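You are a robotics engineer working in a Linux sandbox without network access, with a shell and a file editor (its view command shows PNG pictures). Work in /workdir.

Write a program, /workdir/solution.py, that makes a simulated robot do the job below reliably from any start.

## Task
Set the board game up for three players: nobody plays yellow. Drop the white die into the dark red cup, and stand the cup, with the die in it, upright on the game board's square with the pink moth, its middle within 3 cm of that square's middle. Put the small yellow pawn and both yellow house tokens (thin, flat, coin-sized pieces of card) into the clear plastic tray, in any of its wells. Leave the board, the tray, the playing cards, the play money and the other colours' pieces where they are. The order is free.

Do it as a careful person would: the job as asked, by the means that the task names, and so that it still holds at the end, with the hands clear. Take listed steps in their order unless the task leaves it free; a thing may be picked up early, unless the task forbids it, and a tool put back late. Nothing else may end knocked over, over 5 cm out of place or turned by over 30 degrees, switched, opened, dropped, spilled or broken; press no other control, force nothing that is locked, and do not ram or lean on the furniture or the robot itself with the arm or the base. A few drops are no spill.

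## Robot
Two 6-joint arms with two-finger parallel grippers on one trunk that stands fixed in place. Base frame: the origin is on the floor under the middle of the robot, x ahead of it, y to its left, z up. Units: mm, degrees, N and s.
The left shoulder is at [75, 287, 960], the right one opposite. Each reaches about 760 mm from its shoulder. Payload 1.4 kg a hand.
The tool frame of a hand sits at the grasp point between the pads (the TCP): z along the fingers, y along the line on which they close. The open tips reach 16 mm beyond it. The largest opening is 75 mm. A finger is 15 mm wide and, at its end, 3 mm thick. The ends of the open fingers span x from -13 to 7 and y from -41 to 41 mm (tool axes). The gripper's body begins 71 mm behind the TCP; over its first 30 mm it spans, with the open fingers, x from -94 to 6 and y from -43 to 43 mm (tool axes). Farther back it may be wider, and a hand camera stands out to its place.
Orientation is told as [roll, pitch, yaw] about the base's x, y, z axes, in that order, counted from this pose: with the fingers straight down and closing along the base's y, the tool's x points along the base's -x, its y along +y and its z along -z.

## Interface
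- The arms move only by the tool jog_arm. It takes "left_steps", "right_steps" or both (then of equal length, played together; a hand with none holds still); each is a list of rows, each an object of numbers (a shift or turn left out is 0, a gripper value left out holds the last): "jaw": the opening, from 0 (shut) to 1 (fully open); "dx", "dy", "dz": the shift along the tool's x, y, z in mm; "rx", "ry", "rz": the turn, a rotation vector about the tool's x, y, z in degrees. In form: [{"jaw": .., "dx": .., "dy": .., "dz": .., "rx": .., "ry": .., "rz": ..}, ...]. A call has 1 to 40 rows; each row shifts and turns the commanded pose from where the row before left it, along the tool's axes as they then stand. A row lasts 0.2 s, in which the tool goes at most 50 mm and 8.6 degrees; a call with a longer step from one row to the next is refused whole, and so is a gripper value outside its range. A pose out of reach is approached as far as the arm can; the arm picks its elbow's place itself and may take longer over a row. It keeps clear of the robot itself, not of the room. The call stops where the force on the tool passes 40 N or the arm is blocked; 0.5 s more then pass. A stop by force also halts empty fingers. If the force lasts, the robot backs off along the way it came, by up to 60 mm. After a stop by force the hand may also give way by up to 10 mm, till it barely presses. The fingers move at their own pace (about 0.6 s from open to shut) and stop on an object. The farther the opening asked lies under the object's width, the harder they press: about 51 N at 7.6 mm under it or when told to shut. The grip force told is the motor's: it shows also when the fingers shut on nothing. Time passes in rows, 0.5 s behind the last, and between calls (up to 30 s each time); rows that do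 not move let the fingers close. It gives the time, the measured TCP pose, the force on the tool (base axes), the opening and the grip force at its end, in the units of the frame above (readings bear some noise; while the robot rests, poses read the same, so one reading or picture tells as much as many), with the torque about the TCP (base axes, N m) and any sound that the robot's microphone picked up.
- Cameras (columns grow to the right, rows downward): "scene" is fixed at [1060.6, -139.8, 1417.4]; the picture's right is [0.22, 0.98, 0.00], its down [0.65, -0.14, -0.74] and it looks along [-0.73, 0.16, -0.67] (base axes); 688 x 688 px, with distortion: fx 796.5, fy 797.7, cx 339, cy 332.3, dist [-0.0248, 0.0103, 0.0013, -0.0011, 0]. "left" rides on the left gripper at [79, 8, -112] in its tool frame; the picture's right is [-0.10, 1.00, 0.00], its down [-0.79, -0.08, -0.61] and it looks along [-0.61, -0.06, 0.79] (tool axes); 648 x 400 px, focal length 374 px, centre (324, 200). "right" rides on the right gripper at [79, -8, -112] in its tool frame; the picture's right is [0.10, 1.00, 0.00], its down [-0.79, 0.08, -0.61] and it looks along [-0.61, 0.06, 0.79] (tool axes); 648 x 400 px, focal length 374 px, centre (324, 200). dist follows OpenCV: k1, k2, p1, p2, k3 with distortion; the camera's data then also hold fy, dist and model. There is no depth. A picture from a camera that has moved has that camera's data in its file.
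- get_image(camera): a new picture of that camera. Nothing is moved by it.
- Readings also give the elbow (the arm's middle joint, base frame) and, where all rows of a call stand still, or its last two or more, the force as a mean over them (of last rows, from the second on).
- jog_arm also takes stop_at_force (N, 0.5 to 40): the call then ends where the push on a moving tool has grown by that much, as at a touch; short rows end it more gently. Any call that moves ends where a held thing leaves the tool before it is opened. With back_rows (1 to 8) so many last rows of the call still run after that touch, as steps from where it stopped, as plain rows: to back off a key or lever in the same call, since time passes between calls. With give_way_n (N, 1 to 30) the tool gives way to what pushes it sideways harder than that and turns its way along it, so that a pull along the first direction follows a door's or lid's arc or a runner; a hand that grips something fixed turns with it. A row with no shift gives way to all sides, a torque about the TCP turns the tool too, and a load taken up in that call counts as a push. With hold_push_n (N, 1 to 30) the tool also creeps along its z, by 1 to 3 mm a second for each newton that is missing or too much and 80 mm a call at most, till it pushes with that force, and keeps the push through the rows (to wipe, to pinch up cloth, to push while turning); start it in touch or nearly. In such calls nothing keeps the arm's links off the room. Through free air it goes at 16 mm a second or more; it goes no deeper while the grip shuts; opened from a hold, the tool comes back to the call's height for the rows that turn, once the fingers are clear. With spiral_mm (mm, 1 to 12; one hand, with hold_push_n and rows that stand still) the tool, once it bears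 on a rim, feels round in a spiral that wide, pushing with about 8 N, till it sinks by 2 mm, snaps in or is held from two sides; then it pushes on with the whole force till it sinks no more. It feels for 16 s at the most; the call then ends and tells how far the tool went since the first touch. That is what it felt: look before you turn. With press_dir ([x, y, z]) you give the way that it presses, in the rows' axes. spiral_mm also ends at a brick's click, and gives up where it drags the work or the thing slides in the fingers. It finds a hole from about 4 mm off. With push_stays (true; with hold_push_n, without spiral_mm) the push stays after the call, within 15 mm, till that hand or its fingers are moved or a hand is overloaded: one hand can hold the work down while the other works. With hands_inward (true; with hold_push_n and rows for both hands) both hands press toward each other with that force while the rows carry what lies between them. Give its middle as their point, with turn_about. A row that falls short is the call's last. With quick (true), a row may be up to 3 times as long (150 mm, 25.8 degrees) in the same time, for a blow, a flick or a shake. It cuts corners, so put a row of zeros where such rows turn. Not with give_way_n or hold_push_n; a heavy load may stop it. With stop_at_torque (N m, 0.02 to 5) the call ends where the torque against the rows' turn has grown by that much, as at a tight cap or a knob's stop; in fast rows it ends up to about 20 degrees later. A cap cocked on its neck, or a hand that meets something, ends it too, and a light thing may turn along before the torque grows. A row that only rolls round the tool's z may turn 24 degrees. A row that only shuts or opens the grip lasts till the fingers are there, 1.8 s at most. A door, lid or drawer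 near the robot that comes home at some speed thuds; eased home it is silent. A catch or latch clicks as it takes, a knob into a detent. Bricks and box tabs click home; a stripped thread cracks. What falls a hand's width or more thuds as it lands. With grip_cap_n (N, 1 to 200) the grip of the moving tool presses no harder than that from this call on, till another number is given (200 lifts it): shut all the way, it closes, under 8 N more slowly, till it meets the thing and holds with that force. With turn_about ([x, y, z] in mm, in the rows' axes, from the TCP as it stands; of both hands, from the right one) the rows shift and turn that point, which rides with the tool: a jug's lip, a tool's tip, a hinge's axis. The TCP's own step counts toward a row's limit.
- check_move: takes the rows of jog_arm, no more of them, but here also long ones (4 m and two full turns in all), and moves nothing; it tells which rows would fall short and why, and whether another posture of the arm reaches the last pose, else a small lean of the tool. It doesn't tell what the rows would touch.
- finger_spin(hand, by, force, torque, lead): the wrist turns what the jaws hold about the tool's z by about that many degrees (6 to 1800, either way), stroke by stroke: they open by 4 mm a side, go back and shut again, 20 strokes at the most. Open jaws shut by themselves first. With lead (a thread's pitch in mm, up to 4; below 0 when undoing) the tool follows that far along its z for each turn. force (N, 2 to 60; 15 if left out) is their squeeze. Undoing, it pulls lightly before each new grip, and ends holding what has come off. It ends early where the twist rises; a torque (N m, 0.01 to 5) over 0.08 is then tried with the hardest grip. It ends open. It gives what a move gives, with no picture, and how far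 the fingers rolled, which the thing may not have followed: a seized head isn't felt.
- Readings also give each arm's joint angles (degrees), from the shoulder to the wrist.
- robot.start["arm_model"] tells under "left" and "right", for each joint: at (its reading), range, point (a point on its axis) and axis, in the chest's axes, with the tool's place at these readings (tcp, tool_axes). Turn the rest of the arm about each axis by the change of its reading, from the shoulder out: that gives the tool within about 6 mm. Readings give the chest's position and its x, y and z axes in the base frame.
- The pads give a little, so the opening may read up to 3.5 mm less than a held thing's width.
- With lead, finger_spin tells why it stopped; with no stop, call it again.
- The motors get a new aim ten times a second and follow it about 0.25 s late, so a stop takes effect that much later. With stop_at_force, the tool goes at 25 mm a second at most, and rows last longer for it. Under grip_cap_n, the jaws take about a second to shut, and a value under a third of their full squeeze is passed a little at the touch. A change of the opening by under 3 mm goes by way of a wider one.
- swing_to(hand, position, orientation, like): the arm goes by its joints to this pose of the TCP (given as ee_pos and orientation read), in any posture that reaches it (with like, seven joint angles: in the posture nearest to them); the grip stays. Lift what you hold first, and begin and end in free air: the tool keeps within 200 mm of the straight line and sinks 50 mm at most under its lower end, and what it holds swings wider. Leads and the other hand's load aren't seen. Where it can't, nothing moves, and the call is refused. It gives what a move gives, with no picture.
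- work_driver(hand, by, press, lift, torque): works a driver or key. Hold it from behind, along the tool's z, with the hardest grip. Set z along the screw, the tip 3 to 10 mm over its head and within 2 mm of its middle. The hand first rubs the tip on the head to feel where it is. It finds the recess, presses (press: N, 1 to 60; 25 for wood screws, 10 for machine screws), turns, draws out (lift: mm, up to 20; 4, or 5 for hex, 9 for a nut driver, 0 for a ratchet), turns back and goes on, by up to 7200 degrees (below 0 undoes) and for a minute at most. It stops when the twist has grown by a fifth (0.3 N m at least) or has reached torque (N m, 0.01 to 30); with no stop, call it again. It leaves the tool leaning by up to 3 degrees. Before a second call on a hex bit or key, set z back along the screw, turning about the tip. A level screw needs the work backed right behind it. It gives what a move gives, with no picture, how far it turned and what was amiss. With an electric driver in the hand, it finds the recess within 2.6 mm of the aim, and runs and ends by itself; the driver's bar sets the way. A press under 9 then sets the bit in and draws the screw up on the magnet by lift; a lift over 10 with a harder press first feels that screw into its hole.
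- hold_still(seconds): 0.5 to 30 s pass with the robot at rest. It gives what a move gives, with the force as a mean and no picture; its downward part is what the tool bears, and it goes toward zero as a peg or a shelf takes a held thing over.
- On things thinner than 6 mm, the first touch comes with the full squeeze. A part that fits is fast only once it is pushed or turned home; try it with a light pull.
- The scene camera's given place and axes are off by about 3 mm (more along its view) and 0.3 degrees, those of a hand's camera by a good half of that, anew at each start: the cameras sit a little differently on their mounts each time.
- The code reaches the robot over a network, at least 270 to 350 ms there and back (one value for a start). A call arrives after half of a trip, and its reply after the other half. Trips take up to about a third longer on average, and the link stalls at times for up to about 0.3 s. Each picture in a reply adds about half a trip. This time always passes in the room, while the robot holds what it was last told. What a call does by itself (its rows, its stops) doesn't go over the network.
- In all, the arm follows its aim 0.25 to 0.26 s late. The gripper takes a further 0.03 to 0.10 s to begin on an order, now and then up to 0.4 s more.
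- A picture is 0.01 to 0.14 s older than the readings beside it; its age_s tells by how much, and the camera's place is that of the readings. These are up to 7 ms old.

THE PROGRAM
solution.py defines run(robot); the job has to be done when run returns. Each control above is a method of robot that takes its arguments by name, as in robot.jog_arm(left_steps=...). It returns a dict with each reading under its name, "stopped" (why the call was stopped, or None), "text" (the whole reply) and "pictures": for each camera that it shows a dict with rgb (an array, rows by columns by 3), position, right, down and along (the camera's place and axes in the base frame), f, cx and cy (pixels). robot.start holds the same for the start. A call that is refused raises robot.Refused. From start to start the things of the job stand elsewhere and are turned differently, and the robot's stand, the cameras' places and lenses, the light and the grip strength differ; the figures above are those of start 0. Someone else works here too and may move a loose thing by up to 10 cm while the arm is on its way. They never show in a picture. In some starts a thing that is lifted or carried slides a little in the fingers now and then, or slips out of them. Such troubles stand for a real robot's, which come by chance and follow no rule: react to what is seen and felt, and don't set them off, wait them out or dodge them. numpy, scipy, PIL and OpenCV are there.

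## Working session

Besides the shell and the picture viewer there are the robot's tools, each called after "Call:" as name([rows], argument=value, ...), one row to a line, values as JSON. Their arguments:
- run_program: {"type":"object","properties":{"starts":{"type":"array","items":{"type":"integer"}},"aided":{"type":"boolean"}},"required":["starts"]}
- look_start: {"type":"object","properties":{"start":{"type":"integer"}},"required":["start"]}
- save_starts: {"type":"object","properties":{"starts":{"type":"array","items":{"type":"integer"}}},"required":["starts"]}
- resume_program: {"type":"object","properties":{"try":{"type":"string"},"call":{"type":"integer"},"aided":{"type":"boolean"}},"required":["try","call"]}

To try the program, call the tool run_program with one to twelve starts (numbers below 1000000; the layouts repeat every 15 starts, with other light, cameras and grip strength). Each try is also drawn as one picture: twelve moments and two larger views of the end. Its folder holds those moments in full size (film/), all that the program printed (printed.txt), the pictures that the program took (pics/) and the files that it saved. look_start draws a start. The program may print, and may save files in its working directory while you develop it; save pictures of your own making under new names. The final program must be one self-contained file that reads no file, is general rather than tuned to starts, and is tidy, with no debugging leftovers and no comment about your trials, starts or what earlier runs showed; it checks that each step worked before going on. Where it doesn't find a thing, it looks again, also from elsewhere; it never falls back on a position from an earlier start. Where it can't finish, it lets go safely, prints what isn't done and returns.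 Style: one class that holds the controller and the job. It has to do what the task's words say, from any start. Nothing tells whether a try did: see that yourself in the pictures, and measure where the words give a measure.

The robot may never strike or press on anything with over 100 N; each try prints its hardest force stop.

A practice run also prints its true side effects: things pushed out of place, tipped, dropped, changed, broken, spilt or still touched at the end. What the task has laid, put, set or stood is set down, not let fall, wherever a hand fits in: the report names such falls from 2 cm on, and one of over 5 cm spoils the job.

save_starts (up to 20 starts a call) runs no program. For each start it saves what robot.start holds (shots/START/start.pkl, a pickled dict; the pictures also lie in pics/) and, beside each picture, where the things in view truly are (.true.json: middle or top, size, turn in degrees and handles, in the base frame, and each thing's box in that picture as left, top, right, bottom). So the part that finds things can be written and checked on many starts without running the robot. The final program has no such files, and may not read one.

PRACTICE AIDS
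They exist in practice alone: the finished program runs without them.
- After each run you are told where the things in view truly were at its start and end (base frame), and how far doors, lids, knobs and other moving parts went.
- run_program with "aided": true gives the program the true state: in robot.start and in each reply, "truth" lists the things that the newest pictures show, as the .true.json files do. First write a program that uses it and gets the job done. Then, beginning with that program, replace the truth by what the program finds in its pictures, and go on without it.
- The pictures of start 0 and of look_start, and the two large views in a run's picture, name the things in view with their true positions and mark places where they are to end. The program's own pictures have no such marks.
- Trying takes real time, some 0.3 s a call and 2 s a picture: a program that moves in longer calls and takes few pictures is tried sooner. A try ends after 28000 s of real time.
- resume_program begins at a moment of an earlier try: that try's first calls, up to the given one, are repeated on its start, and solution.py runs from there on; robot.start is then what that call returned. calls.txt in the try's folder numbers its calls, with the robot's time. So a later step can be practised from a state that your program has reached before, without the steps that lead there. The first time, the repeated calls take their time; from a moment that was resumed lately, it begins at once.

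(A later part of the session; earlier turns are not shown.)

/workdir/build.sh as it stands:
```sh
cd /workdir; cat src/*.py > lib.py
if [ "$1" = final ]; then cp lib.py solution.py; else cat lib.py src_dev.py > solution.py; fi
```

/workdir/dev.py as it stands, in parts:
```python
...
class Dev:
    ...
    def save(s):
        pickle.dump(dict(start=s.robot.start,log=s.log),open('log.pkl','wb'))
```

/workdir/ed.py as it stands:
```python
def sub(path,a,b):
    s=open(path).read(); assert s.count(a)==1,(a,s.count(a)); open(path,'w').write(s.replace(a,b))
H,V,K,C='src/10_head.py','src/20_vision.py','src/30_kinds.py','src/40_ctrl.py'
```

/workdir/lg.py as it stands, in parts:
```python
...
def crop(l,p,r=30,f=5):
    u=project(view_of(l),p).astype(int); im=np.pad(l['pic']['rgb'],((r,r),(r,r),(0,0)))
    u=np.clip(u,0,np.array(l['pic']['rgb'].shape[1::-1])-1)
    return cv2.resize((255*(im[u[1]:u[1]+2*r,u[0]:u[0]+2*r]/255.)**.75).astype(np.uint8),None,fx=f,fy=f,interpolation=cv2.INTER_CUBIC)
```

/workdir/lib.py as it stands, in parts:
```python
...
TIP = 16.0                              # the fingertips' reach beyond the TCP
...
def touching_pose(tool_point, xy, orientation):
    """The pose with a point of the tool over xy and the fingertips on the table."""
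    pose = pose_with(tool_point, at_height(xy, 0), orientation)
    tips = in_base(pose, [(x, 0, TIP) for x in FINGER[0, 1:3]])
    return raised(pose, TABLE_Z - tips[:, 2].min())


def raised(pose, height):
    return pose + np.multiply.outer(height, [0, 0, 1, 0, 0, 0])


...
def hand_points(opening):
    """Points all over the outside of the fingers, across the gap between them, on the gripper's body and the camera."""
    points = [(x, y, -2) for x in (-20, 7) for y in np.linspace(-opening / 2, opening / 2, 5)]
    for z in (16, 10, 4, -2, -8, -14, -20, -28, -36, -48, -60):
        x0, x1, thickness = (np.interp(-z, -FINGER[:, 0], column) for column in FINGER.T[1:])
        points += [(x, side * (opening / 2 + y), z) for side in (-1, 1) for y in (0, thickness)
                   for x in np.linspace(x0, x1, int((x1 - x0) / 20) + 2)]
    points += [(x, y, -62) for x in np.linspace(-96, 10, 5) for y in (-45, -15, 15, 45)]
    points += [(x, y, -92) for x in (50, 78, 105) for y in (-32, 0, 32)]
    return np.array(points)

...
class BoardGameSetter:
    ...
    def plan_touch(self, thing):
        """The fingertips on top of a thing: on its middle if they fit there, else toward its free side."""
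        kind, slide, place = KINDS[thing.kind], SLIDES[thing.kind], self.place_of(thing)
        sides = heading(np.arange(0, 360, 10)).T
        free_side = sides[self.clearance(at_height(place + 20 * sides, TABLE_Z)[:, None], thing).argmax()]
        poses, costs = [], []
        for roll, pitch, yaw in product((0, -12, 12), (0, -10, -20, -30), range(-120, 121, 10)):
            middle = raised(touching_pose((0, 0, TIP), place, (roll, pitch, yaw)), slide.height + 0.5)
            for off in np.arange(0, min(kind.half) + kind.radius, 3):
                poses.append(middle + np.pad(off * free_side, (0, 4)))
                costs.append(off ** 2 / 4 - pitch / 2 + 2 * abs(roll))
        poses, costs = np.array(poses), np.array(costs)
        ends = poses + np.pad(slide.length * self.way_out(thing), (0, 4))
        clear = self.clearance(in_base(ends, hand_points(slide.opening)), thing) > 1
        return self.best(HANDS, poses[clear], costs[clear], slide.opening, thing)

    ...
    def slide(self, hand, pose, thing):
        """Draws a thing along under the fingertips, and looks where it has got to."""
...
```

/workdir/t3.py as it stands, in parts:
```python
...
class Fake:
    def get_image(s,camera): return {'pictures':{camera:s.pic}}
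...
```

```bash
cd /workdir && python - <<'E'
from PIL import Image, ImageDraw
names=['131','143','163','168','187','206','209','233']
W=420
im=Image.new('RGB',(4*W,2*W))
for i,n in enumerate(names):
    a=Image.open(f'runs/062_start190/pics/{n}_scene.png').crop((130,230,550,650))
    ImageDraw.Draw(a).text((4,4),n,fill=(255,255,0))
    im.paste(a,((i%4)*W,(i//4)*W))
im.save('v/m.png')
E
cat runs/062_start190/printed.txt | tail -30; grep -n "^\[" runs/062_start190/dev.txt | cut -c1-200 | tail -40
```

```text
[431  24 746] rim80 tray[601  94] | GRIP[601  94  | 
 | [511  30 746] rim6 tray[606  94] | slide(y5 [-0.9  0.5] [  0 -30 -10]) | the fingers did not get down onto the di | [511  30 746] rim8 tray[608  93] | slide(y5 [-0.9  0.5] [  0 -30 -60]) | [514  28 746] rim5 tray[608  93] | slide(y5 [-0.9  0.5] [  0 -30 -70]) | [512  19 746] rim10 tray[609  93] | slide(y0 [-0.9  0.5] [  0 -30 -70]) | [501  20 746] rim21 tray[609  93] | GRIP[609  93  | 
 | [530  -1 746] rim5 tray[617  94] | no hand can take the die to its place | [530  -1 746] rim5 tray[617  94] | no hand can take the die to its place | [530  -1 746] rim5 tray[617  94] | slide(y10 [-0.9 -0.5] [  0 -30 -50]) | [530  -5 746] rim9 tray[619  94] | slide(y0 [-0.9 -0.5] [  0 -30  70]) | [530  -4 746] rim9 tray[619  94] | no hand can take the die to its place | [530  -4 746] rim9 tray[619  94] | slide(y5 [-0.9 -0.5] [  0 -30  60]) | [501 -21 746] rim41 tray[619  95] | no die is in sight | 

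10:[5 left t=27.5] [433.  17. 795.   0. -25. -40.]
20:[6 scene t=81.8] 
22:[7 left t=88.8] [381.  12. 928.   1.   1.   1.]
25:[8 left t=93.5] [421.  38. 872.  -1. -28. -11.]
27:[9 left t=98.4] [501.  23. 819.  -1. -31. -10.]
31:[10 scene t=111.3] 
34:[11 left t=119.8] [463. 103. 879.  -3. -28. -59.]
36:[12 left t=124.8] [509.  31. 819.   0. -31. -60.]
41:[13 left t=138.2] [470.  52. 816.   0. -30. -60.]
43:[14 scene t=147.2] 
46:[15 left t=155.9] [466.  95. 878.  -3. -28. -60.]
48:[16 left t=160.9] [513.  27. 818.   1. -30. -70.]
53:[17 left t=174.5] [473.  47. 817.   0. -30. -70.]
55:[18 scene t=183.8] 
58:[19 left t=192.5] [468.  88. 878.  -3. -29. -60.]
60:[20 left t=197.5] [509.  20. 818.   0. -30. -70.]
65:[21 left t=209.6] [464.  40. 817.  -2. -29. -70.]
67:[22 scene t=218.8] 
70:[23 right t=226.1] [403.  28. 880.   0. -32. -11.]
72:[24 right t=231.4] [494.  18. 797.   1. -32.  -5.]
82:[25 scene t=278.5] 
85:[26 scene t=278.5] 
88:[27 scene t=278.5] 
90:[28 left t=290.7] [382.   9. 927.   0.   1.   0.]
93:[29 left t=295.7] [456.  52. 873.  -2. -29. -41.]
95:[30 left t=300.4] [526.   4. 821.   0. -31. -50.]
100:[31 left t=312.4] [487. -18. 815.   1. -29. -50.]
102:[32 scene t=320.9] 
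105:[33 right t=327.6] [443. -32. 878.  -1. -33.   8.]
107:[34 right t=334.3] [527. -18. 811.   0. -29.  80.]
112:[35 right t=349.2] [490. -39. 816.  -0. -30.  70.]
114:[36 scene t=358.1] 
117:[37 scene t=358.1] 
120:[38 right t=368.3] [443. -45. 878.  -0. -32.  19.]
122:[39 right t=373.2] [523.  -6. 819.  -0. -31.  20.]
124:[40 right t=378.9] [498. -89. 868.   2. -28.  69.]
126:[41 right t=383.6] [527. -14. 819.  -0. -31.  60.]
131:[42 right t=396.8] [501. -28. 817.  -2. -32.  61.]
133:[43 scene t=405.6] 
136:[44 right t=412.1] [427. -31. 879.  -0. -27.   5.]
```

View /workdir/v/m.png

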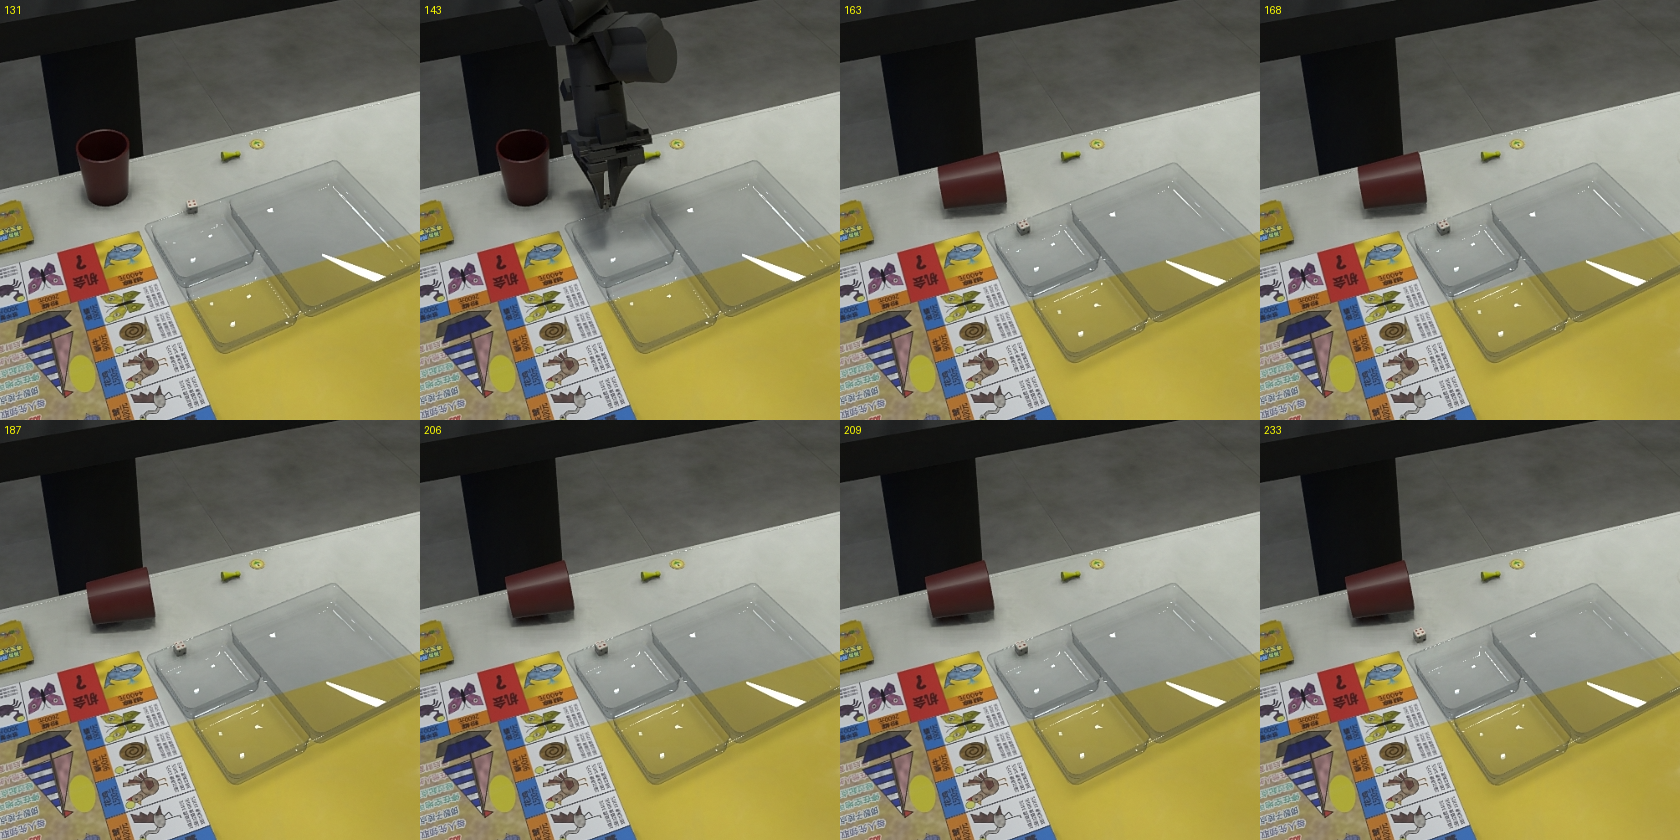

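```bash
cd /workdir && python - <<'E'
from PIL import Image, ImageDraw
import glob,json
fs=[f for f in sorted(glob.glob('runs/062_start190/pics/*_left.png')) if 147<=int(f.split('/')[-1][:3])<=162]
W,H=405,250
im=Image.new('RGB',(4*W,4*H))
for i,f in enumerate(fs[:16]):
    a=Image.open(f).resize((W,H))
    ImageDraw.Draw(a).text((4,4),f.split('/')[-1],fill=(255,255,0))
    im.paste(a,((i%4)*W,(i//4)*H))
im.save('v/m.png')
E
```

```text
(no output)
```

View /workdir/v/m.png

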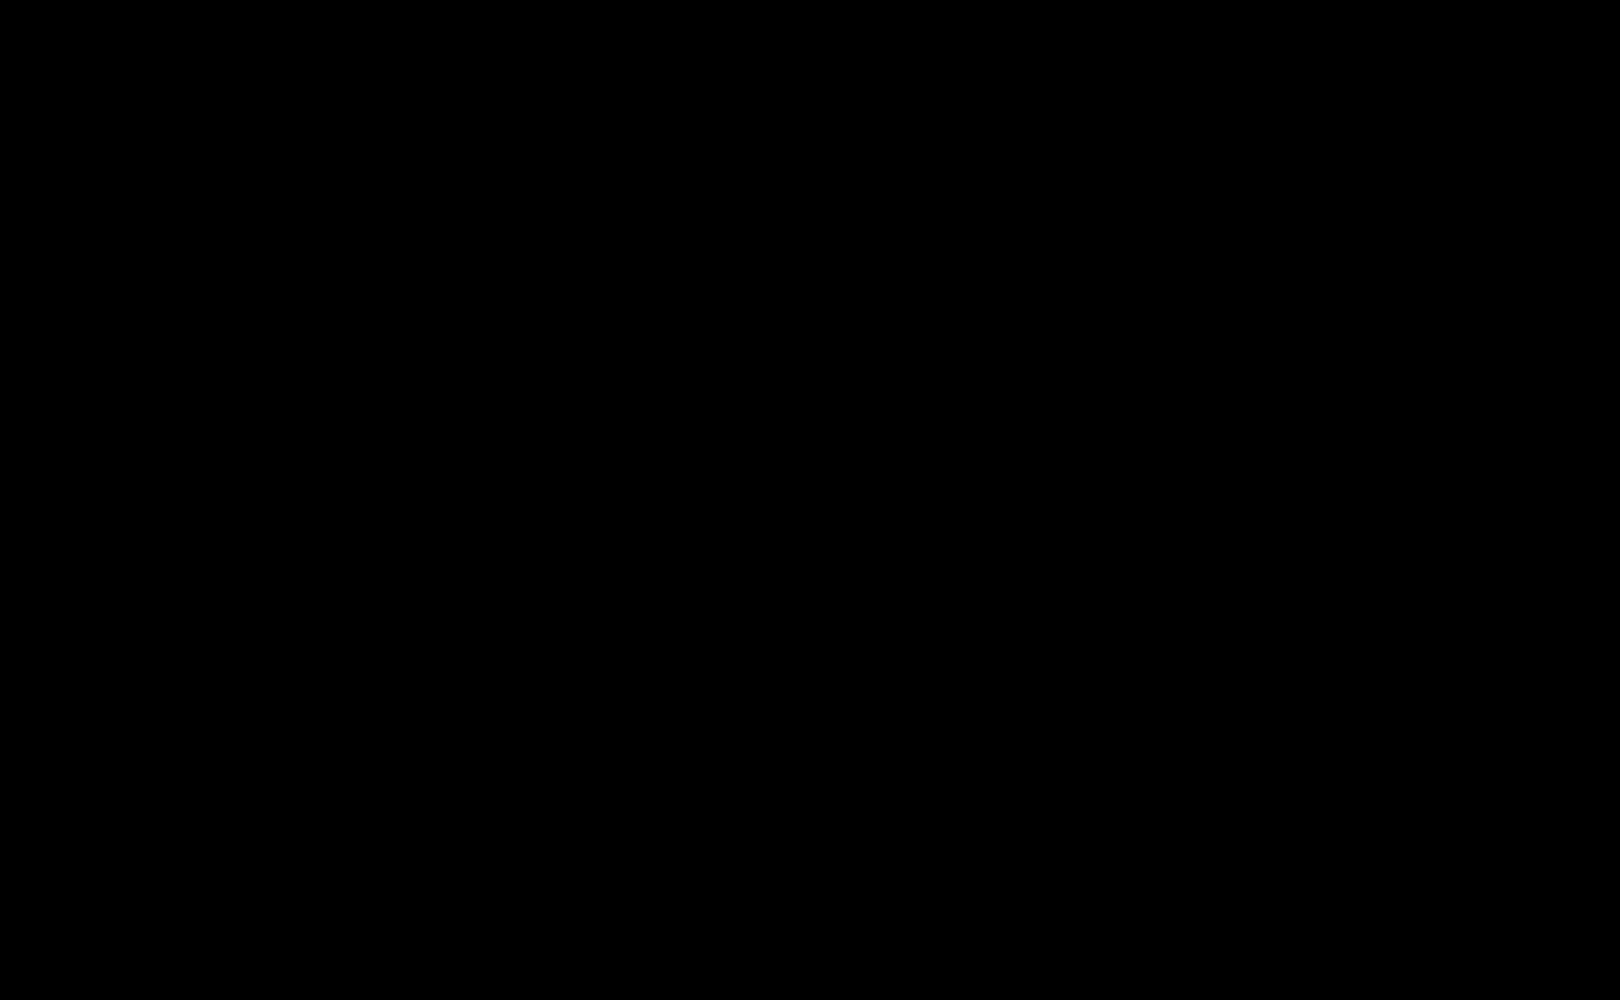

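```bash
cd /workdir && ls runs/062_start190/pics | grep -E "^1[456][0-9].*png" | tr '\n' ' '; python - <<'E'
from PIL import Image, ImageDraw
import glob,json
fs=[f for f in sorted(glob.glob('runs/062_start190/pics/*_right.png')) if 144<=int(f.split('/')[-1][:3])<=162]
W,H=259,160
im=Image.new('RGB',(5*W,4*H))
for i,f in enumerate(fs[:20]):
    a=Image.open(f).resize((W,H))
    ImageDraw.Draw(a).text((4,4),f.split('/')[-1],fill=(255,255,0))
    im.paste(a,((i%5)*W,(i//5)*H))
im.save('v/m.png')
E
```

```text
143_scene.png 163_scene.png 164_scene.png 165_scene.png 166_scene.png 167_scene.png 168_scene.png 
```

View /workdir/v/m.png

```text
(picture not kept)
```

```bash
cd /workdir && sed -n 142,165p runs/062_start190/calls.txt | cut -c1-170
```

```text
142 291.1 s get_image
143 295.7 s jog_arm
144 296.0 s get_image
145 298.4 s jog_arm
146 300.4 s jog_arm
147 300.7 s get_image
148 303.6 s jog_arm
149 305.9 s jog_arm
150 307.1 s jog_arm
151 310.6 s jog_arm
152 312.4 s jog_arm
153 312.7 s get_image
154 315.0 s jog_arm
155 319.8 s jog_arm
156 320.9 s swing_to
157 321.3 s get_image
158 323.5 s get_image
159 327.6 s jog_arm
160 327.9 s get_image
161 332.4 s jog_arm
162 334.3 s jog_arm
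163 334.7 s get_image
164 337.4 s jog_arm
165 339.5 s jog_arm
```

```bash
cd /workdir && sed -n 108,142p runs/062_start190/calls.txt | cut -c1-170 | tr '\n' ';'; cat > solution.py <<'E'
def run(robot):
    print(robot.start["right_ee_pos"], robot.start["right_orientation"])
    robot.get_image(camera="scene")
E
```

```text
108 226.4 s get_image;109 229.1 s jog_arm;110 231.4 s jog_arm;111 231.8 s get_image;112 234.7 s jog_arm;113 236.4 s jog_arm;114 237.6 s jog_arm;115 241.1 s jog_arm;116 243.3 s jog_arm;117 243.7 s get_image;118 245.0 s jog_arm;119 246.4 s jog_arm;120 248.1 s jog_arm;121 249.9 s jog_arm;122 251.2 s jog_arm;123 253.9 s jog_arm;124 256.6 s jog_arm;125 258.4 s jog_arm;126 259.9 s jog_arm;127 262.1 s jog_arm;128 264.2 s jog_arm;129 266.5 s jog_arm;130 269.6 s jog_arm;131 272.1 s jog_arm;132 274.4 s jog_arm;133 277.5 s jog_arm;134 278.5 s swing_to;135 278.9 s get_image;136 281.0 s get_image;137 281.6 s get_image;138 283.9 s get_image;139 284.5 s get_image;140 286.8 s get_image;141 290.7 s jog_arm;142 291.1 s get_image;
```

Call:
resume_program(try="062_start190", call=131)

```text
start 190: the program ran to its end; ended at 273 s after 1 calls; force stops 0; side effects: dice cup tipped; picture: runs/063_start190/film.png
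truly, at the start (base frame, mm): die middle [431.0, 24.0, 746.0], turned 47.0 degrees; dice cup middle [432.0, -68.0, 778.0], turned 123.0 degrees; pink moth square top [545.0, -169.0, 741.0], turned -90.0 degrees; yellow pawn middle [425.0, 103.0, 745.0], turned -90.0 degrees; clear game tray middle [601.0, 94.0, 753.0], turned 4.0 degrees; yellow house token middle [410.0, 147.0, 740.0], turned 94.0 degrees; yellow house token middle [457.0, 400.0, 740.0], turned -156.0 degrees; yellow-backed golden moth card middle [450.0, -197.0, 744.0]; yellow-backed purple crab card middle [443.0, -199.0, 740.0]; yellow-backed night moth card middle [449.0, -197.0, 743.0]; yellow-backed silver whale card middle [453.0, -197.0, 746.0]; yellow-backed sand crab card middle [447.0, -199.0, 742.0]; yellow-backed white egret card middle [453.0, -197.0, 745.0]; yellow-backed turtle card middle [445.0, -201.0, 741.0]; yellow-backed red crane card middle [452.0, -198.0, 745.0]; yellow-backed speckled hen card middle [451.0, -200.0, 744.0]
truly, at the end (base frame, mm): die middle [530.0, -1.0, 746.0], turned 98.0 degrees; dice cup middle [457.0, -42.0, 769.0], turned 168.0 degrees; pink moth square top [545.0, -169.0, 741.0], turned -90.0 degrees; yellow pawn middle [425.0, 103.0, 745.0], turned -90.0 degrees; clear game tray middle [617.0, 94.0, 753.0], turned 8.0 degrees; yellow house token middle [410.0, 147.0, 740.0], turned 94.0 degrees; yellow house token middle [457.0, 400.0, 740.0], turned -156.0 degrees; yellow-backed silver whale card middle [453.0, -197.0, 746.0]; yellow-backed white egret card middle [453.0, -197.0, 745.0]; yellow-backed golden moth card middle [450.0, -197.0, 744.0]; yellow-backed red crane card middle [452.0, -198.0, 745.0]; yellow-backed night moth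 card middle [449.0, -197.0, 743.0]; yellow-backed speckled hen card middle [451.0, -200.0, 744.0]; yellow-backed sand crab card middle [447.0, -199.0, 742.0]; yellow-backed purple crab card middle [443.0, -199.0, 740.0]; yellow-backed starfish card middle [456.0, -203.0, 742.0]
[511.2, 7.5, 768.1] [0.9, -29.0, -20.2]
```

```bash
cd /workdir && python - <<'E'
from ed import *
sub(C,"""            middle = raised(touching_pose((0, 0, TIP), place, (roll, pitch, yaw)), slide.height + 0.5)
""","""            lowest_part = (5 if pitch else 0, 0, TIP)
            middle = raised(touching_pose(lowest_part, place, (roll, pitch, yaw)), slide.height + 0.5)
""")
sub(H,'"""Points all over the outside of the fingers, across the gap between them, on the gripper\'s body and the camera."""','"""Points all over the fingers, across the gap between them, on the gripper\'s body and on the camera."""')
E
sh build.sh final; awk 'length>120{print FILENAME": "FNR": "length}' solution.py; python -m pyflakes solution.py 2>&1 | head; (timeout 500 python mc.py die 80 | tail -3 &  timeout 500 python mc.py token 50 | tail -3 & timeout 500 python mc.py pawn 60 | tail -3 & wait)
```

```text
python3.13: No module named pyflakes
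10 15 {('grip', '-'): 35, ('grip', 'tray'): 16, ('other', '-'): 5, ('other', 'tray'): 8}
15 25 {('grip', 'tray'): 53, ('grip', '-'): 55, ('other', '-'): 6, ('other', 'tray'): 4}
25 999 {('grip', '-'): 216, ('other', '-'): 7, ('grip', 'tray'): 78}
10 15 {('grip', 'tray'): 22, ('other', 'tray'): 3}
15 25 {('grip', 'tray'): 48}
25 999 {('grip', 'tray'): 76, ('grip', '-'): 292, ('other', '-'): 1}
10 15 {('other', 'tray'): 20, ('grip', '-'): 15, ('grip', 'tray'): 4}
15 25 {('grip', '-'): 23, ('grip', 'tray'): 19, ('other', 'tray'): 14}
25 999 {('grip', 'tray'): 43, ('grip', '-'): 208, ('other', '-'): 1, ('other', 'tray'): 2}
```

```bash
cd /workdir && cat src/20_vision.py; cat chk.py
```

```text
# ---------------------------------------------------------------- pictures

def make_view(picture):
    """A camera's place and its picture as lightness, yellowness and greenness.

    The three tones are logarithmic and counted from the table's grey, so that they
    depend little on the light and on the camera.
    """
    u, _, v = np.linalg.svd(np.array([picture[k] for k in ("right", "down", "along")]).T)
    red, green, blue = np.moveaxis(np.log(picture["rgb"].astype(np.float32) + 4), -1, 0)
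    light = (red + green) / 2
    tone = np.dstack([light, light - blue, green - red])
    grey = tone[(np.abs(tone[..., 1]) < 0.35) & (np.abs(tone[..., 2]) < 0.2)]
    if len(grey):
        tone -= np.median(grey[grey[:, 0] >= np.percentile(grey[:, 0], 88) - 0.4], 0)
    lens = np.array([[picture["f"], 0, picture["cx"]],
                     [0, picture.get("fy", picture["f"]), picture["cy"]], [0, 0, 1]])
    return SimpleNamespace(place=np.array(picture["position"], float), axes=u @ v, lens=lens,
                           dist=np.array(picture.get("dist", np.zeros(5)), float),
                           tone=tone, clear=np.ones(light.shape, np.uint8), stripe_x=-np.inf)


def moved(view, pivot, error):
    """The view after a turn (error[:3]) about a pivot and a shift (error[3:])."""
    rotation = turn(error[:3])
    place = pivot + rotation @ (view.place - pivot) + error[3:]
    return SimpleNamespace(**{**vars(view), "axes": rotation @ view.axes, "place": place})


def project(view, points):
    """Pixels of points; those far outside the field of view land outside the picture."""
    q = (np.asarray(points, float) - view.place) @ view.axes
    x, y = np.moveaxis(np.clip(q[..., :2] / np.maximum(q[..., 2:], 1), -2, 2), -1, 0)
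    k1, k2, p1, p2, k3 = view.dist
    r2 = np.minimum(x * x + y * y, 1.5)
    gain = 1 + r2 * (k1 + r2 * (k2 + r2 * k3))
    bent = np.stack([x * gain + 2 * p1 * x * y + p2 * (r2 + 2 * x * x),
                     y * gain + p1 * (r2 + 2 * y * y) + 2 * p2 * x * y], -1)
    return bent * np.diag(view.lens)[:2] + view.lens[:2, 2]


def hide(view, solid, margin=3):
    """Marks the part of the picture that a convex solid covers."""
    hull = cv2.convexHull(np.round(project(view, solid)).astype(np.int32))
    cv2.fillConvexPoly(view.clear, hull, 0)
    cv2.polylines(view.clear, [hull], True, 0, 2 * margin + 1)


def sample(view, points):
    """The tones at a grid of points, and which of the points are in clear sight."""
    pixels = project(view, points).astype(np.float32)
    steep = distance(points, view.place) < 1.7 * (view.place[2] - points[..., 2])
    seen = steep & (cv2.remap(view.clear, pixels, None, cv2.INTER_NEAREST) > 0)
    tone = cv2.remap(view.tone, pixels, None, cv2.INTER_LINEAR, borderMode=cv2.BORDER_REPLICATE)
    return tone, seen


def top_view(view, area, z, step, angle=0.0):
    """The picture laid onto the level plane z, over an area (middle, half sizes)."""
    middle, half = area
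    spans = [np.arange(-round(h / step), round(h / step) + 1) * step for h in half]
    local = np.stack(np.meshgrid(*spans, indexing="ij"), -1)
    xy = np.asarray(middle)[:2] + local @ plane_turn(angle).T
    tone, seen = sample(view, at_height(xy, z))
    return SimpleNamespace(xy=xy, local=local, seen=seen, step=step, light=tone[..., 0], yellow=tone[..., 1],
                           green=tone[..., 2], on_stripe=xy[..., 0] > view.stripe_x - 5)


def around(xy, half):
    return np.asarray(xy)[:2], (half, half)


def ring_mean(top, values, inner, outer):
    """For every point of a top view, the mean of what is seen in a ring around it."""
    n = int(np.ceil(outer / top.step))
    radius = np.hypot(*np.mgrid[-n:n + 1, -n:n + 1]) * top.step
    ring = np.clip((outer - radius) / top.step + 0.5, 0, 1)
    if inner:
        ring *= np.clip((radius - inner) / top.step + 0.5, 0, 1)
    ring = (ring / ring.sum()).astype(np.float32)
    seen = top.seen.astype(np.float32)
    share = cv2.filter2D(seen, -1, ring, borderType=cv2.BORDER_CONSTANT)
    total = cv2.filter2D(seen * values.astype(np.float32), -1, ring, borderType=cv2.BORDER_CONSTANT)
    return total / np.maximum(share, 0.05)


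def peaks(score, least, spacing):
    """Indices of the local maxima above a least score, some pixels apart, the best first."""
    maxima = np.argwhere((score > least) & (score >= ndimage.maximum_filter(score, 2 * spacing + 1)))
    found = []
    for index in sorted(map(tuple, maxima), key=lambda index: -score[index]):
        if all(distance(index, other) > spacing for other in found):
            found.append(index)
    return found


def disc(radius):
    return cv2.getStructuringElement(cv2.MORPH_ELLIPSE, (2 * round(radius) + 1,) * 2)


def spots_filled(image, reach):
    """The image with its dark spots filled in, up to a radius in pixels; dark lines stay."""
    ends = [np.round(reach + np.outer((-reach, reach), heading(angle))).astype(int) for angle in range(0, 180, 30)]
    strokes = [cv2.line(np.zeros((2 * reach + 1,) * 2, np.uint8), *map(tuple, pair), 1) for pair in ends]
    return np.min([cv2.morphologyEx(image, cv2.MORPH_CLOSE, stroke) for stroke in strokes], 0)


def printed(top):
    """Where the colour is neither the table's grey nor that of its yellow stripe."""
    off_colour = np.abs(top.green + 0.125 * np.maximum(top.yellow, 0)) > 0.11
    return off_colour | (top.yellow > 1.25) | (top.yellow < -0.45)


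def clutter(top, inner, outer):
    """For every point of a top view, how much of a ring around it is not bare table."""
    return ring_mean(top, printed(top) | (top.yellow > 0.4) & ~top.on_stripe, inner, outer)


def blobs(top, mask):
    """Yields the connected parts of a mask that are wholly in sight: pixels and middle index."""
    count, labels, stats, middles = cv2.connectedComponentsWithStats(mask.astype(np.uint8))
    cut = set(labels[~ndimage.minimum_filter(top.seen, 5, mode="constant")])
    for label in set(range(1, count)) - cut:
        if 15 < stats[label, cv2.CC_STAT_AREA] * top.step ** 2 < 600:
            yield labels == label, tuple(np.round(middles[label][::-1]).astype(int))


def find_tokens(view, area, z=TABLE_Z + 1):
    """Middles of the yellow house tokens: a green roof in a yellow disc with an orange ring."""
    top = top_view(view, area, z, 1.0)
    roof = ring_mean(top, top.green, 0, 4.5) - ring_mean(top, top.green, 7, 9.5)
    yellow = ring_mean(top, (top.yellow > 0.15) & (np.abs(top.green) < 0.27), 6, 9.5)
    plain = clutter(top, 14, 22) < 0.3
    whole = ndimage.minimum_filter(top.seen, 15)
    found = []
    for index in peaks(roof * (yellow > 0.8) * plain * whole, 0.09, 12)[:8]:
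        xy, score, house_is_pale = fit_token(view, top.xy[index], z)
        if score + roof[index] > 0.35 and house_is_pale:
            found.append(SimpleNamespace(xy=xy, yaw=0.0, score=score + roof[index]))
    return sorted(found, key=lambda token: -token.score)


def fit_token(view, xy, z):
    """Fits a token's rim and ring around a point: its middle, the fit, and whether the house is pale."""
    top = top_view(view, around(xy, 22), z, 0.4)
    rim = ring_mean(top, top.yellow, 5.5, 10.5) - ring_mean(top, top.yellow, 10.5, 13)
    ring = (ring_mean(top, top.green, 6, 7.5) + ring_mean(top, top.green, 9.5, 11)) / 2 \
        - ring_mean(top, top.green, 7.8, 9.2)
    score = np.where(distance(top.xy, xy) < 5, np.maximum(rim, 0) + 3 * ring, -1)
    best = np.unravel_index(score.argmax(), score.shape)
    radius = distance(top.xy, top.xy[best])
    house_is_pale = np.median(top.yellow[radius < 4]) < np.median(top.yellow[np.abs(radius - 6.5) < 1])
    return top.xy[best], score[best], house_is_pale


def find_perched_tokens(view, area):
    """Tokens whose size in the picture tells that they lie as high as the top of the tray's walls."""
    z = TABLE_Z + TRAY_HEIGHT + 1

    def fit(token, lower):
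        ray = at_height(token.xy, z) - view.place
        return fit_token(view, token.xy - lower * ray[:2] / ray[2], z - lower)[1]

    return [token for token in find_tokens(view, area, z)
            if max(fit(token, -5), fit(token, 0)) > max(fit(token, lower) for lower in (12, 18, 25)) + 0.1]


def find_upended_tokens(view, area):
    """Yellowish slivers on the bare grey table, as a token shows that stands on its edge."""
    top = top_view(view, area, TABLE_Z + TOKEN_RADIUS, 0.7)
    plain = (clutter(top, 22, 30) < 0.15) & (ring_mean(top, top.on_stripe, 0, 20) < 0.01)
    return [SimpleNamespace(xy=top.xy[blob].mean(0), yaw=0.0, score=1.0)
            for blob, index in blobs(top, ndimage.binary_closing(top.yellow > 0.22, np.ones((3, 3))))
            if plain[index] and 14 < np.hypot(*np.ptp(top.xy[blob], axis=0)) < 50]


def pawn_colour(top, reach=5.0):
    """From 0 to 1: yellower than the ground and within some reach of solid lemon, which tokens lack."""
    ground = np.where(top.on_stripe, 1.1, 0.5)
    lemon = (top.yellow > ground) & (top.green < 0.25) & (top.yellow + 4 * top.green > 0.9)
    core = cv2.erode(lemon.astype(np.uint8), disc(1.6 / top.step))
    yellow = np.clip((top.yellow - ground) / 0.6 + 0.5, 0, 1) * cv2.dilate(core, disc(reach / top.step))
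    return ndimage.grey_closing(yellow, round(2.8 / top.step))


def find_pawns(view, area):
    """The yellow pawn: a small, deep lemon blob of the pawn's outline, which gloss or the tray may pale in part."""
    top = top_view(view, area, TABLE_Z + PAWN_AXIS_HEIGHT, 0.7)
    plain = clutter(top, 19, 27) < 0.3
    found = [max((fit_pawn(view, top.xy[index], reach) for reach in (5, 12)), key=lambda pawn: pawn.score)
             for blob, index in blobs(top, pawn_colour(top) > 0.5)
             if plain[index] and blob.sum() * top.step ** 2 > 80]
    return sorted((pawn for pawn in found if pawn.score > 0.6), key=lambda pawn: -pawn.score)


def pawn_solids(xy, yaw):
    """The lying pawn's cone and head; the yaw points from its foot to its head."""
    ring = heading(np.arange(0, 360, 30)).T
    cone = [(along, *(radius * point)) for along, radius in ((-13, 6.2), (5, 2)) for point in ring]
    head = [(9.3 + 3.7 * np.sin(arc), *(3.7 * np.cos(arc) * point))
            for arc in np.linspace(-1.4, 1.4, 5) for point in ring]
    lying = turn([0, 0, yaw]) @ turn([0, 6, 0])
    return [np.array(part) @ lying.T + at_height(xy, TABLE_Z + 4.8) for part in (cone, head)]


def fit_pawn(view, xy, reach):
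    """Fits the pawn's outline to the yellow around a point; the score is their overlap."""
    step, z = 0.4, TABLE_Z + PAWN_AXIS_HEIGHT
    top = top_view(view, around(xy, 22), z, step)
    yellow = pawn_colour(top, reach)

    def overlap(guess):
        drawn = np.zeros(yellow.shape, np.uint8)
        for solid in pawn_solids(guess[:2], guess[2]):
            rays = solid - view.place
            shadow = view.place[:2] + rays[:, :2] * (z - view.place[2]) / rays[:, 2:]
            corners = np.round((shadow - top.xy[0, 0])[:, ::-1] / step * 16).astype(np.int32)
            cv2.fillConvexPoly(drawn, cv2.convexHull(corners), 1, shift=4)
        shared = yellow[drawn > 0].sum()
        return shared / (drawn.sum() + yellow[radius < 17].sum() - shared)

    radius = distance(top.xy, xy)
    start = max((np.r_[xy + 2.5 * heading(yaw), yaw] for yaw in range(0, 360, 15)), key=overlap)
    best = minimize(lambda guess: -overlap(guess), start, method="Nelder-Mead", options={
        "initial_simplex": start + np.vstack([np.zeros(3), np.diag([1.5, 1.5, 8])]), "xatol": 0.2, "fatol": 0.002})
    return SimpleNamespace(xy=best.x[:2], yaw=best.x[2], score=-best.fun)


def find_dice(view, area):
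    """Middle and turn of the die: a small cluster of dark pips on white, on plain ground."""
    top = top_view(view, area, TABLE_Z + DIE_SIDE / 2, 0.7)
    lightness = np.minimum(top.light, cv2.medianBlur(top.light, 5) + 0.2)
    filled = spots_filled(lightness, 7)
    pips = np.clip(filled - lightness - 0.05, 0, 0.5) * (filled > -1.6) * (top.yellow < 0.5)
    cluster = ring_mean(top, pips, 0, 8) - 2 * ring_mean(top, pips, 16, 28)
    white = ring_mean(top, (top.yellow > 0.35) | (np.abs(top.green) > 0.15), 0, 7) < 0.3
    plain = clutter(top, 14, 28) < 0.3
    whole = ndimage.minimum_filter(top.seen, 19)
    found = [fit_die(view, top.xy[index]) for index in peaks(cluster * white * plain * whole, 0.017, 14)[:10]]
    return sorted((die for die in found if die.score > 0.75 and die.depth > 0.18), key=lambda die: -die.score)


def fit_die(view, xy):
    """Matches each face of a die, at each turn, around a point; depth is how dark the pips are."""
    step, z = 0.4, TABLE_Z + DIE_SIDE
    local = np.moveaxis(np.mgrid[-15:16, -15:16], 0, -1) * step
    inside = np.hypot(*local.T) < 6.0
    slopes = np.linalg.qr(np.column_stack([np.ones(inside.sum()), local[inside]]))[0]
    blur = 0.6 * np.linalg.norm(at_height(xy, z) - view.place) / view.lens[0, 0] / step
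    faces = [(face, yaw) for face in DIE_FACES for yaw in range(0, 180 if len(face) in (2, 3, 6) else 90, 5)]
    patterns = []
    for face, yaw in faces:
        spots = 3.1 * np.array(face) @ plane_turn(yaw).T
        white = distance(local[:, :, None], spots).min(-1) > (2.2 if len(face) == 1 else 1.25)
        patterns.append(cv2.GaussianBlur(white.astype(np.float32), (0, 0), blur)[inside])
    top = top_view(view, around(xy, 18), z, step)
    windows = np.lib.stride_tricks.sliding_window_view(np.exp(top.light), inside.shape)[..., inside]
    windows = np.minimum(windows / windows.mean(-1, keepdims=True), 1.35)
    windows, patterns = (rows - rows @ slopes @ slopes.T for rows in (windows, np.array(patterns)))
    sizes = np.linalg.norm(patterns, axis=1)
    along = windows @ patterns.T / sizes
    handicap = [0.25 if len(face) == 1 else 0.1 if len(face) < 4 else 0 for face, _ in faces]
    scores = along / (np.linalg.norm(windows, axis=-1, keepdims=True) + 1e-3) - handicap
    row, column, which = np.unravel_index(scores.argmax(), scores.shape)
    return SimpleNamespace(xy=top.xy[row + 15, column + 15], yaw=float(faces[which][1]),
                           score=scores.max(), depth=along[row, column, which] / sizes[which])


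def cup_outline(xy, foot_z=TABLE_Z):
    circle = heading(np.arange(0, 360, 10)).T
    return np.vstack([at_height(xy + CUP_RIM_RADIUS * circle, foot_z + CUP_HEIGHT),
                      at_height(xy + CUP_FOOT_RADIUS * circle, foot_z)])


def dark_red(light, yellow, green):
    return (light - green / 2 < -0.6) & (green < -0.2) & (yellow > -0.1)


def find_cups(view, area):
    """Middle of the upright dark red cup, from a fit of its outline."""
    top = top_view(view, area, TABLE_Z + CUP_HEIGHT / 2, 2.0)
    filled = ring_mean(top, dark_red(top.light, top.yellow, top.green), 0, 34) * top.seen
    index = np.unravel_index(filled.argmax(), filled.shape)
    if filled[index] < 0.4:
        return []
    light, yellow, green = np.moveaxis(cv2.GaussianBlur(view.tone, (0, 0), 0.7), -1, 0)
    red = dark_red(light, yellow, green) | (light < -0.8) & (green < -0.1) & (yellow > -0.15)
    votes = (ndimage.binary_fill_holes(ndimage.binary_closing(red, np.ones((5, 5)))) - 0.5) * view.clear

    def covered(xy):
        drawn = np.zeros(votes.shape, np.uint8)
        corners = np.round(project(view, cup_outline(xy)) * 16).astype(np.int32)
        return cv2.fillConvexPoly(drawn, cv2.convexHull(corners), 1, shift=4) > 0

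    start = top.xy[index]
    xy = minimize(lambda xy: -votes[covered(xy)].sum(), start, method="Nelder-Mead",
                  options={"initial_simplex": start + [[0, 0], [6, 0], [0, 6]], "xatol": 0.1, "fatol": 5}).x
    inside = covered(xy) & (view.clear > 0)
    rim_seen = sample(view, cup_outline(xy)[None, :36])[1].mean()
    score = 2 * votes[inside].mean() if inside.any() else 0
    return [SimpleNamespace(xy=xy, yaw=0.0, score=score)] if score > 0.45 and rim_seen > 0.6 else []


def shows_die_in_cup(view, near):
    """Whether a pale spot of the die's size shows on the floor of the cup."""
    for cup in find_cups(view, around(near, 120)):
        top = top_view(view, around(cup.xy, 45), TABLE_Z + CUP_FLOOR + DIE_SIDE, 0.7)
        light = ndimage.grey_closing(cv2.GaussianBlur(top.light, (0, 0), 1), 7)
        pale = cv2.erode(light + spots_filled(-light, 18), disc(4))
        return bool((pale * top.seen)[distance(top.xy, cup.xy) < CUP_FOOT_RADIUS - 2].max() > 0.2)
    return False


def find_moths(view, area):
    """Middle of the pink moth's square: a large pink figure with an orange label, beside a red square."""
    top = top_view(view, area, TABLE_Z + 1, 1.0)
    pink = (top.green < -0.11) & (top.yellow < 0) & (top.light > -1.7) & top.seen
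    red = (top.green < -0.42) & (top.yellow > 0.1) & (top.yellow < -0.8 * top.green) \
        & (top.light - top.green / 2 > -0.6)
    orange = (top.green < -0.25) & (top.yellow > -1.1 * top.green)
    neighbours = (np.abs(ring_mean(top, red, 26, 48) - 0.15) < 0.1) & (ring_mean(top, orange, 20, 38) > 0.07)
    score = ring_mean(top, pink, 0, 20) * neighbours * top.seen
    index = np.unravel_index(score.argmax(), score.shape)
    if score[index] < 0.33 or not top.seen[distance(top.xy, top.xy[index]) < 26].all():
        return []
    xy = top.xy[pink & (distance(top.xy, top.xy[index]) < 24)].mean(0)
    return [SimpleNamespace(xy=xy, yaw=0.0, score=score[index])]


def on_board(moth, xy, margin=0):
    return (np.abs(xy - moth - np.mean(BOARD_CORNERS, 0)) - margin < np.ptp(BOARD_CORNERS, axis=0) / 2).all(-1)


def board_marks(view, moth):
    """Places and descriptions of the distinct spots on and around the board."""
    top = top_view(view, around(moth + np.mean(BOARD_CORNERS, 0), 300), TABLE_Z + 1, 1.0)
    grey = np.clip(200 + 80 * top.light, 0, 255).astype(np.uint8)
    points, looks = cv2.SIFT_create().detectAndCompute(grey, ndimage.minimum_filter(top.seen, 9).astype(np.uint8))
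    places = np.array([top.xy[0, 0] + point.pt[::-1] for point in points]).reshape(-1, 2)
    return SimpleNamespace(moth=moth, places=places, looks=looks)


def follow_moth(view, before):
    """Where the moth's square is while it is covered, from how the board's print has moved."""
    now = board_marks(view, before.moth)
    if min(len(now.places), len(before.places)) < 15:
        return []
    offsets, usable = before.places - before.moth, on_board(before.moth, before.places)
    pairs = [first for first, second in cv2.BFMatcher().knnMatch(before.looks, now.looks, k=2)
             if first.distance < 0.75 * second.distance and usable[first.queryIdx]]
    if len(pairs) < 15:
        return []
    motion, agree = cv2.estimateAffinePartial2D(offsets[[pair.queryIdx for pair in pairs]],
                                                now.places[[pair.trainIdx for pair in pairs]])
    return [SimpleNamespace(xy=motion[:, 2], yaw=0.0, score=1.0)] if agree.sum() >= 15 else []


def find_trays(view, area):
    """Middle and turn of the clear tray, from the faint lines of its rim and dividers."""
    rough = fit_tray(view, area, 3.0, np.arange(0, 180, 3.0))
    tray = fit_tray(view, around(rough.xy, 170), 1.5, rough.yaw + np.arange(-3, 3.5, 1.0))
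    return [tray] if tray.score > 0.5 else []


def rather_unmoved(view, found, xy, yaw):
    """A partly covered tray fits in several places; if its known one fits nearly as well, it is still there."""
    unmoved = fit_tray(view, around(xy, 170), 1.5, [yaw], leeway=6)
    return unmoved if unmoved.score > found.score - 0.1 else found


def fit_tray(view, area, step, yaws, leeway=np.inf):
    """The best fit among some turns, with its middle within a leeway of the area's."""
    fine = 0.75
    top = top_view(view, area, TABLE_Z + TRAY_HEIGHT, fine)
    usable = ndimage.minimum_filter(top.seen & ~printed(top) & (top.light > -0.8), 3)
    smooth = cv2.GaussianBlur(top.light, (0, 0), 0.8)
    along_x, along_y = cv2.Sobel(smooth, -1, 0, 1) / 8, cv2.Sobel(smooth, -1, 1, 0) / 8
    weight = usable / (along_x ** 2 + along_y ** 2 + 0.006 ** 2)
    grain = np.dstack([(along_x ** 2 - along_y ** 2) * weight, 2 * along_x * along_y * weight])
    skip = round(step / fine)
    grain = cv2.GaussianBlur(grain, (0, 0), 0.75 * skip)[::skip, ::skip]
    pivot = (np.array(grain.shape[1::-1]) - 1) / 2
    size = int(np.hypot(*grain.shape[:2]))
    allowed = np.hypot(*(np.mgrid[:size, :size] - size / 2)) * step <= leeway
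    wide, long, divider, corners, thick = (round(length / step) for length in (*TRAY_HALF, TRAY_DIVIDER, 14, 4))

    def line(values, box, rows, columns):
        mean = np.clip(cv2.blur(values, box[::-1], borderType=cv2.BORDER_CONSTANT), 0.02, None)
        return np.roll(np.sqrt(mean), (-rows, -columns), (0, 1))

    best = SimpleNamespace(score=0.0)
    for yaw in yaws:
        warp = cv2.getRotationMatrix2D(tuple(pivot), -yaw, 1)
        warp[:, 2] += size / 2 - pivot
        across = cv2.warpAffine(grain @ heading(2 * yaw).astype(np.float32), warp, (size, size))
        rim = sum(line(across, (1, 2 * long - corners), side * wide, 0)
                  + line(-across, (2 * wide - corners, 1), 0, side * long) for side in (-1, 1))
        for side, flip in ((1, 0), (-1, 180)):
            score = (rim + line(-across, (2 * wide - corners, thick), 0, side * divider)
                     + line(across, (thick, long + divider - corners), 0, side * (divider - long) // 2)) / 6
            row, column = np.unravel_index((score * allowed).argmax(), score.shape)
            if score[row, column] > best.score:
                offset = cv2.invertAffineTransform(warp) @ [column, row, 1]
                best = SimpleNamespace(xy=top.xy[0, 0] + offset[::-1] * step, yaw=yaw + flip,
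                                       score=score[row, column])
    return best


def find_border(view, kind):
    """Two points on the table's near edge or on that of its yellow stripe, or None."""
    (x, y), (depth, width) = WORK_AREA
    grid = np.stack(np.meshgrid(np.arange(x - depth, x + depth, 0.5),
                                np.arange(y - width, y + width, 2.0), indexing="ij"), -1)
    tone, seen = sample(view, at_height(grid, TABLE_Z))
    top = SimpleNamespace(light=tone[..., 0], yellow=tone[..., 1], green=tone[..., 2])
    values = top.yellow if kind == "stripe" else np.minimum(top.light, 0)
    values, plain, seen = (cv2.blur(image.astype(np.float32), (4, 1))[:, ::4]
                           for image in (values, ~printed(top), seen))
    rise = ndimage.gaussian_filter1d(values, 2.5, axis=0, order=1)
    mean = ndimage.uniform_filter1d(values, 20, axis=0)
    before, after = np.roll(mean, 18, 0), np.roll(mean, -18, 0)
    if kind == "stripe":
        likely = (np.abs(before) < 0.3) & (np.abs(after - 0.8) < 0.35)
    else:
        likely = (after > -0.55) & (after - before > 0.35)
    likely &= (ndimage.minimum_filter1d(seen, 25, axis=0) > 0.99) & (np.roll(plain, -12, 0) > 0.5)
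    rise = np.where(likely, rise, 0)
    rows = rise.argmax(0)
    points = grid[:, ::4][rows, np.arange(len(rows))][rise.max(0) > 0.015]
    if len(points) < 8:
        return None
    pairs = [(a, b) for a in points[::2] for b in points[1::3] if b[1] - a[1] > 40]
    fits = [np.abs(points[:, 0] - a[0] - (points[:, 1] - a[1]) * (b[0] - a[0]) / (b[1] - a[1])) < 1.2
            for a, b in pairs if abs(b[0] - a[0]) < 0.4 * (b[1] - a[1])]
    points = points[max(fits, key=np.sum)] if fits else points[:0]
    if len(points) < 8:
        return None
    ends = points[:, 1].mean() + points[:, 1].std() * np.array([-1, 1])
    return np.column_stack([np.polyval(np.polyfit(points[:, 1], points[:, 0], 1), ends), ends])

import sys,glob,json,cv2,numpy as np
from lib import *
from mont import mont
ims=[]
def tag(im,t):
    im=(255*(im/255.)**.5).astype(np.uint8).copy(); cv2.putText(im,t,(3,20),0,.7,(255,255,0),2); return im
for d in sorted(glob.glob(f'runs/{sys.argv[1]}_*')):
    opts=[]
    for j in sorted(glob.glob(d+'/pics/*.json')):
        if 'scene' in j or 'true' in j: continue
        m=json.load(open(j)); im=cv2.imread(j[:-4]+'png')[...,::-1]; m['rgb']=im; v=make_view(m)
        if m['position'][2]<930 or m['along'][2]>-0.78: continue
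        c=find_cups(v,around(np.array(m['position']),160))
        if c: opts.append((distance(c[0].xy,m['position']),im,project(v,at_height(c[0].xy,790)).astype(int)))
    if not opts: print('no peek',d); continue
    _,im,u=min(opts,key=lambda o:o[0]); u=np.clip(u,0,[647,399])
    ims.append(tag(np.pad(im,((105,105),(105,105),(0,0)))[u[1]:u[1]+210,u[0]:u[0]+210],d.split('start')[1]))
for a in sys.argv[2:]:
    f,x,y,z=a.split(','); m=json.load(open(f+'.json')); im=cv2.imread(f+'.png')[...,::-1]; m['rgb']=im
    u=project(make_view(m),np.array([x,y,z],float)).astype(int); r=35 if 'scene' in f else 105
    ims.append(tag(cv2.resize(np.pad(im,((r,r),(r,r),(0,0)))[u[1]:u[1]+2*r,u[0]:u[0]+2*r],(210,210),interpolation=cv2.INTER_CUBIC),f[-14:]))
mont(ims,6,'v/m.png',1)
```

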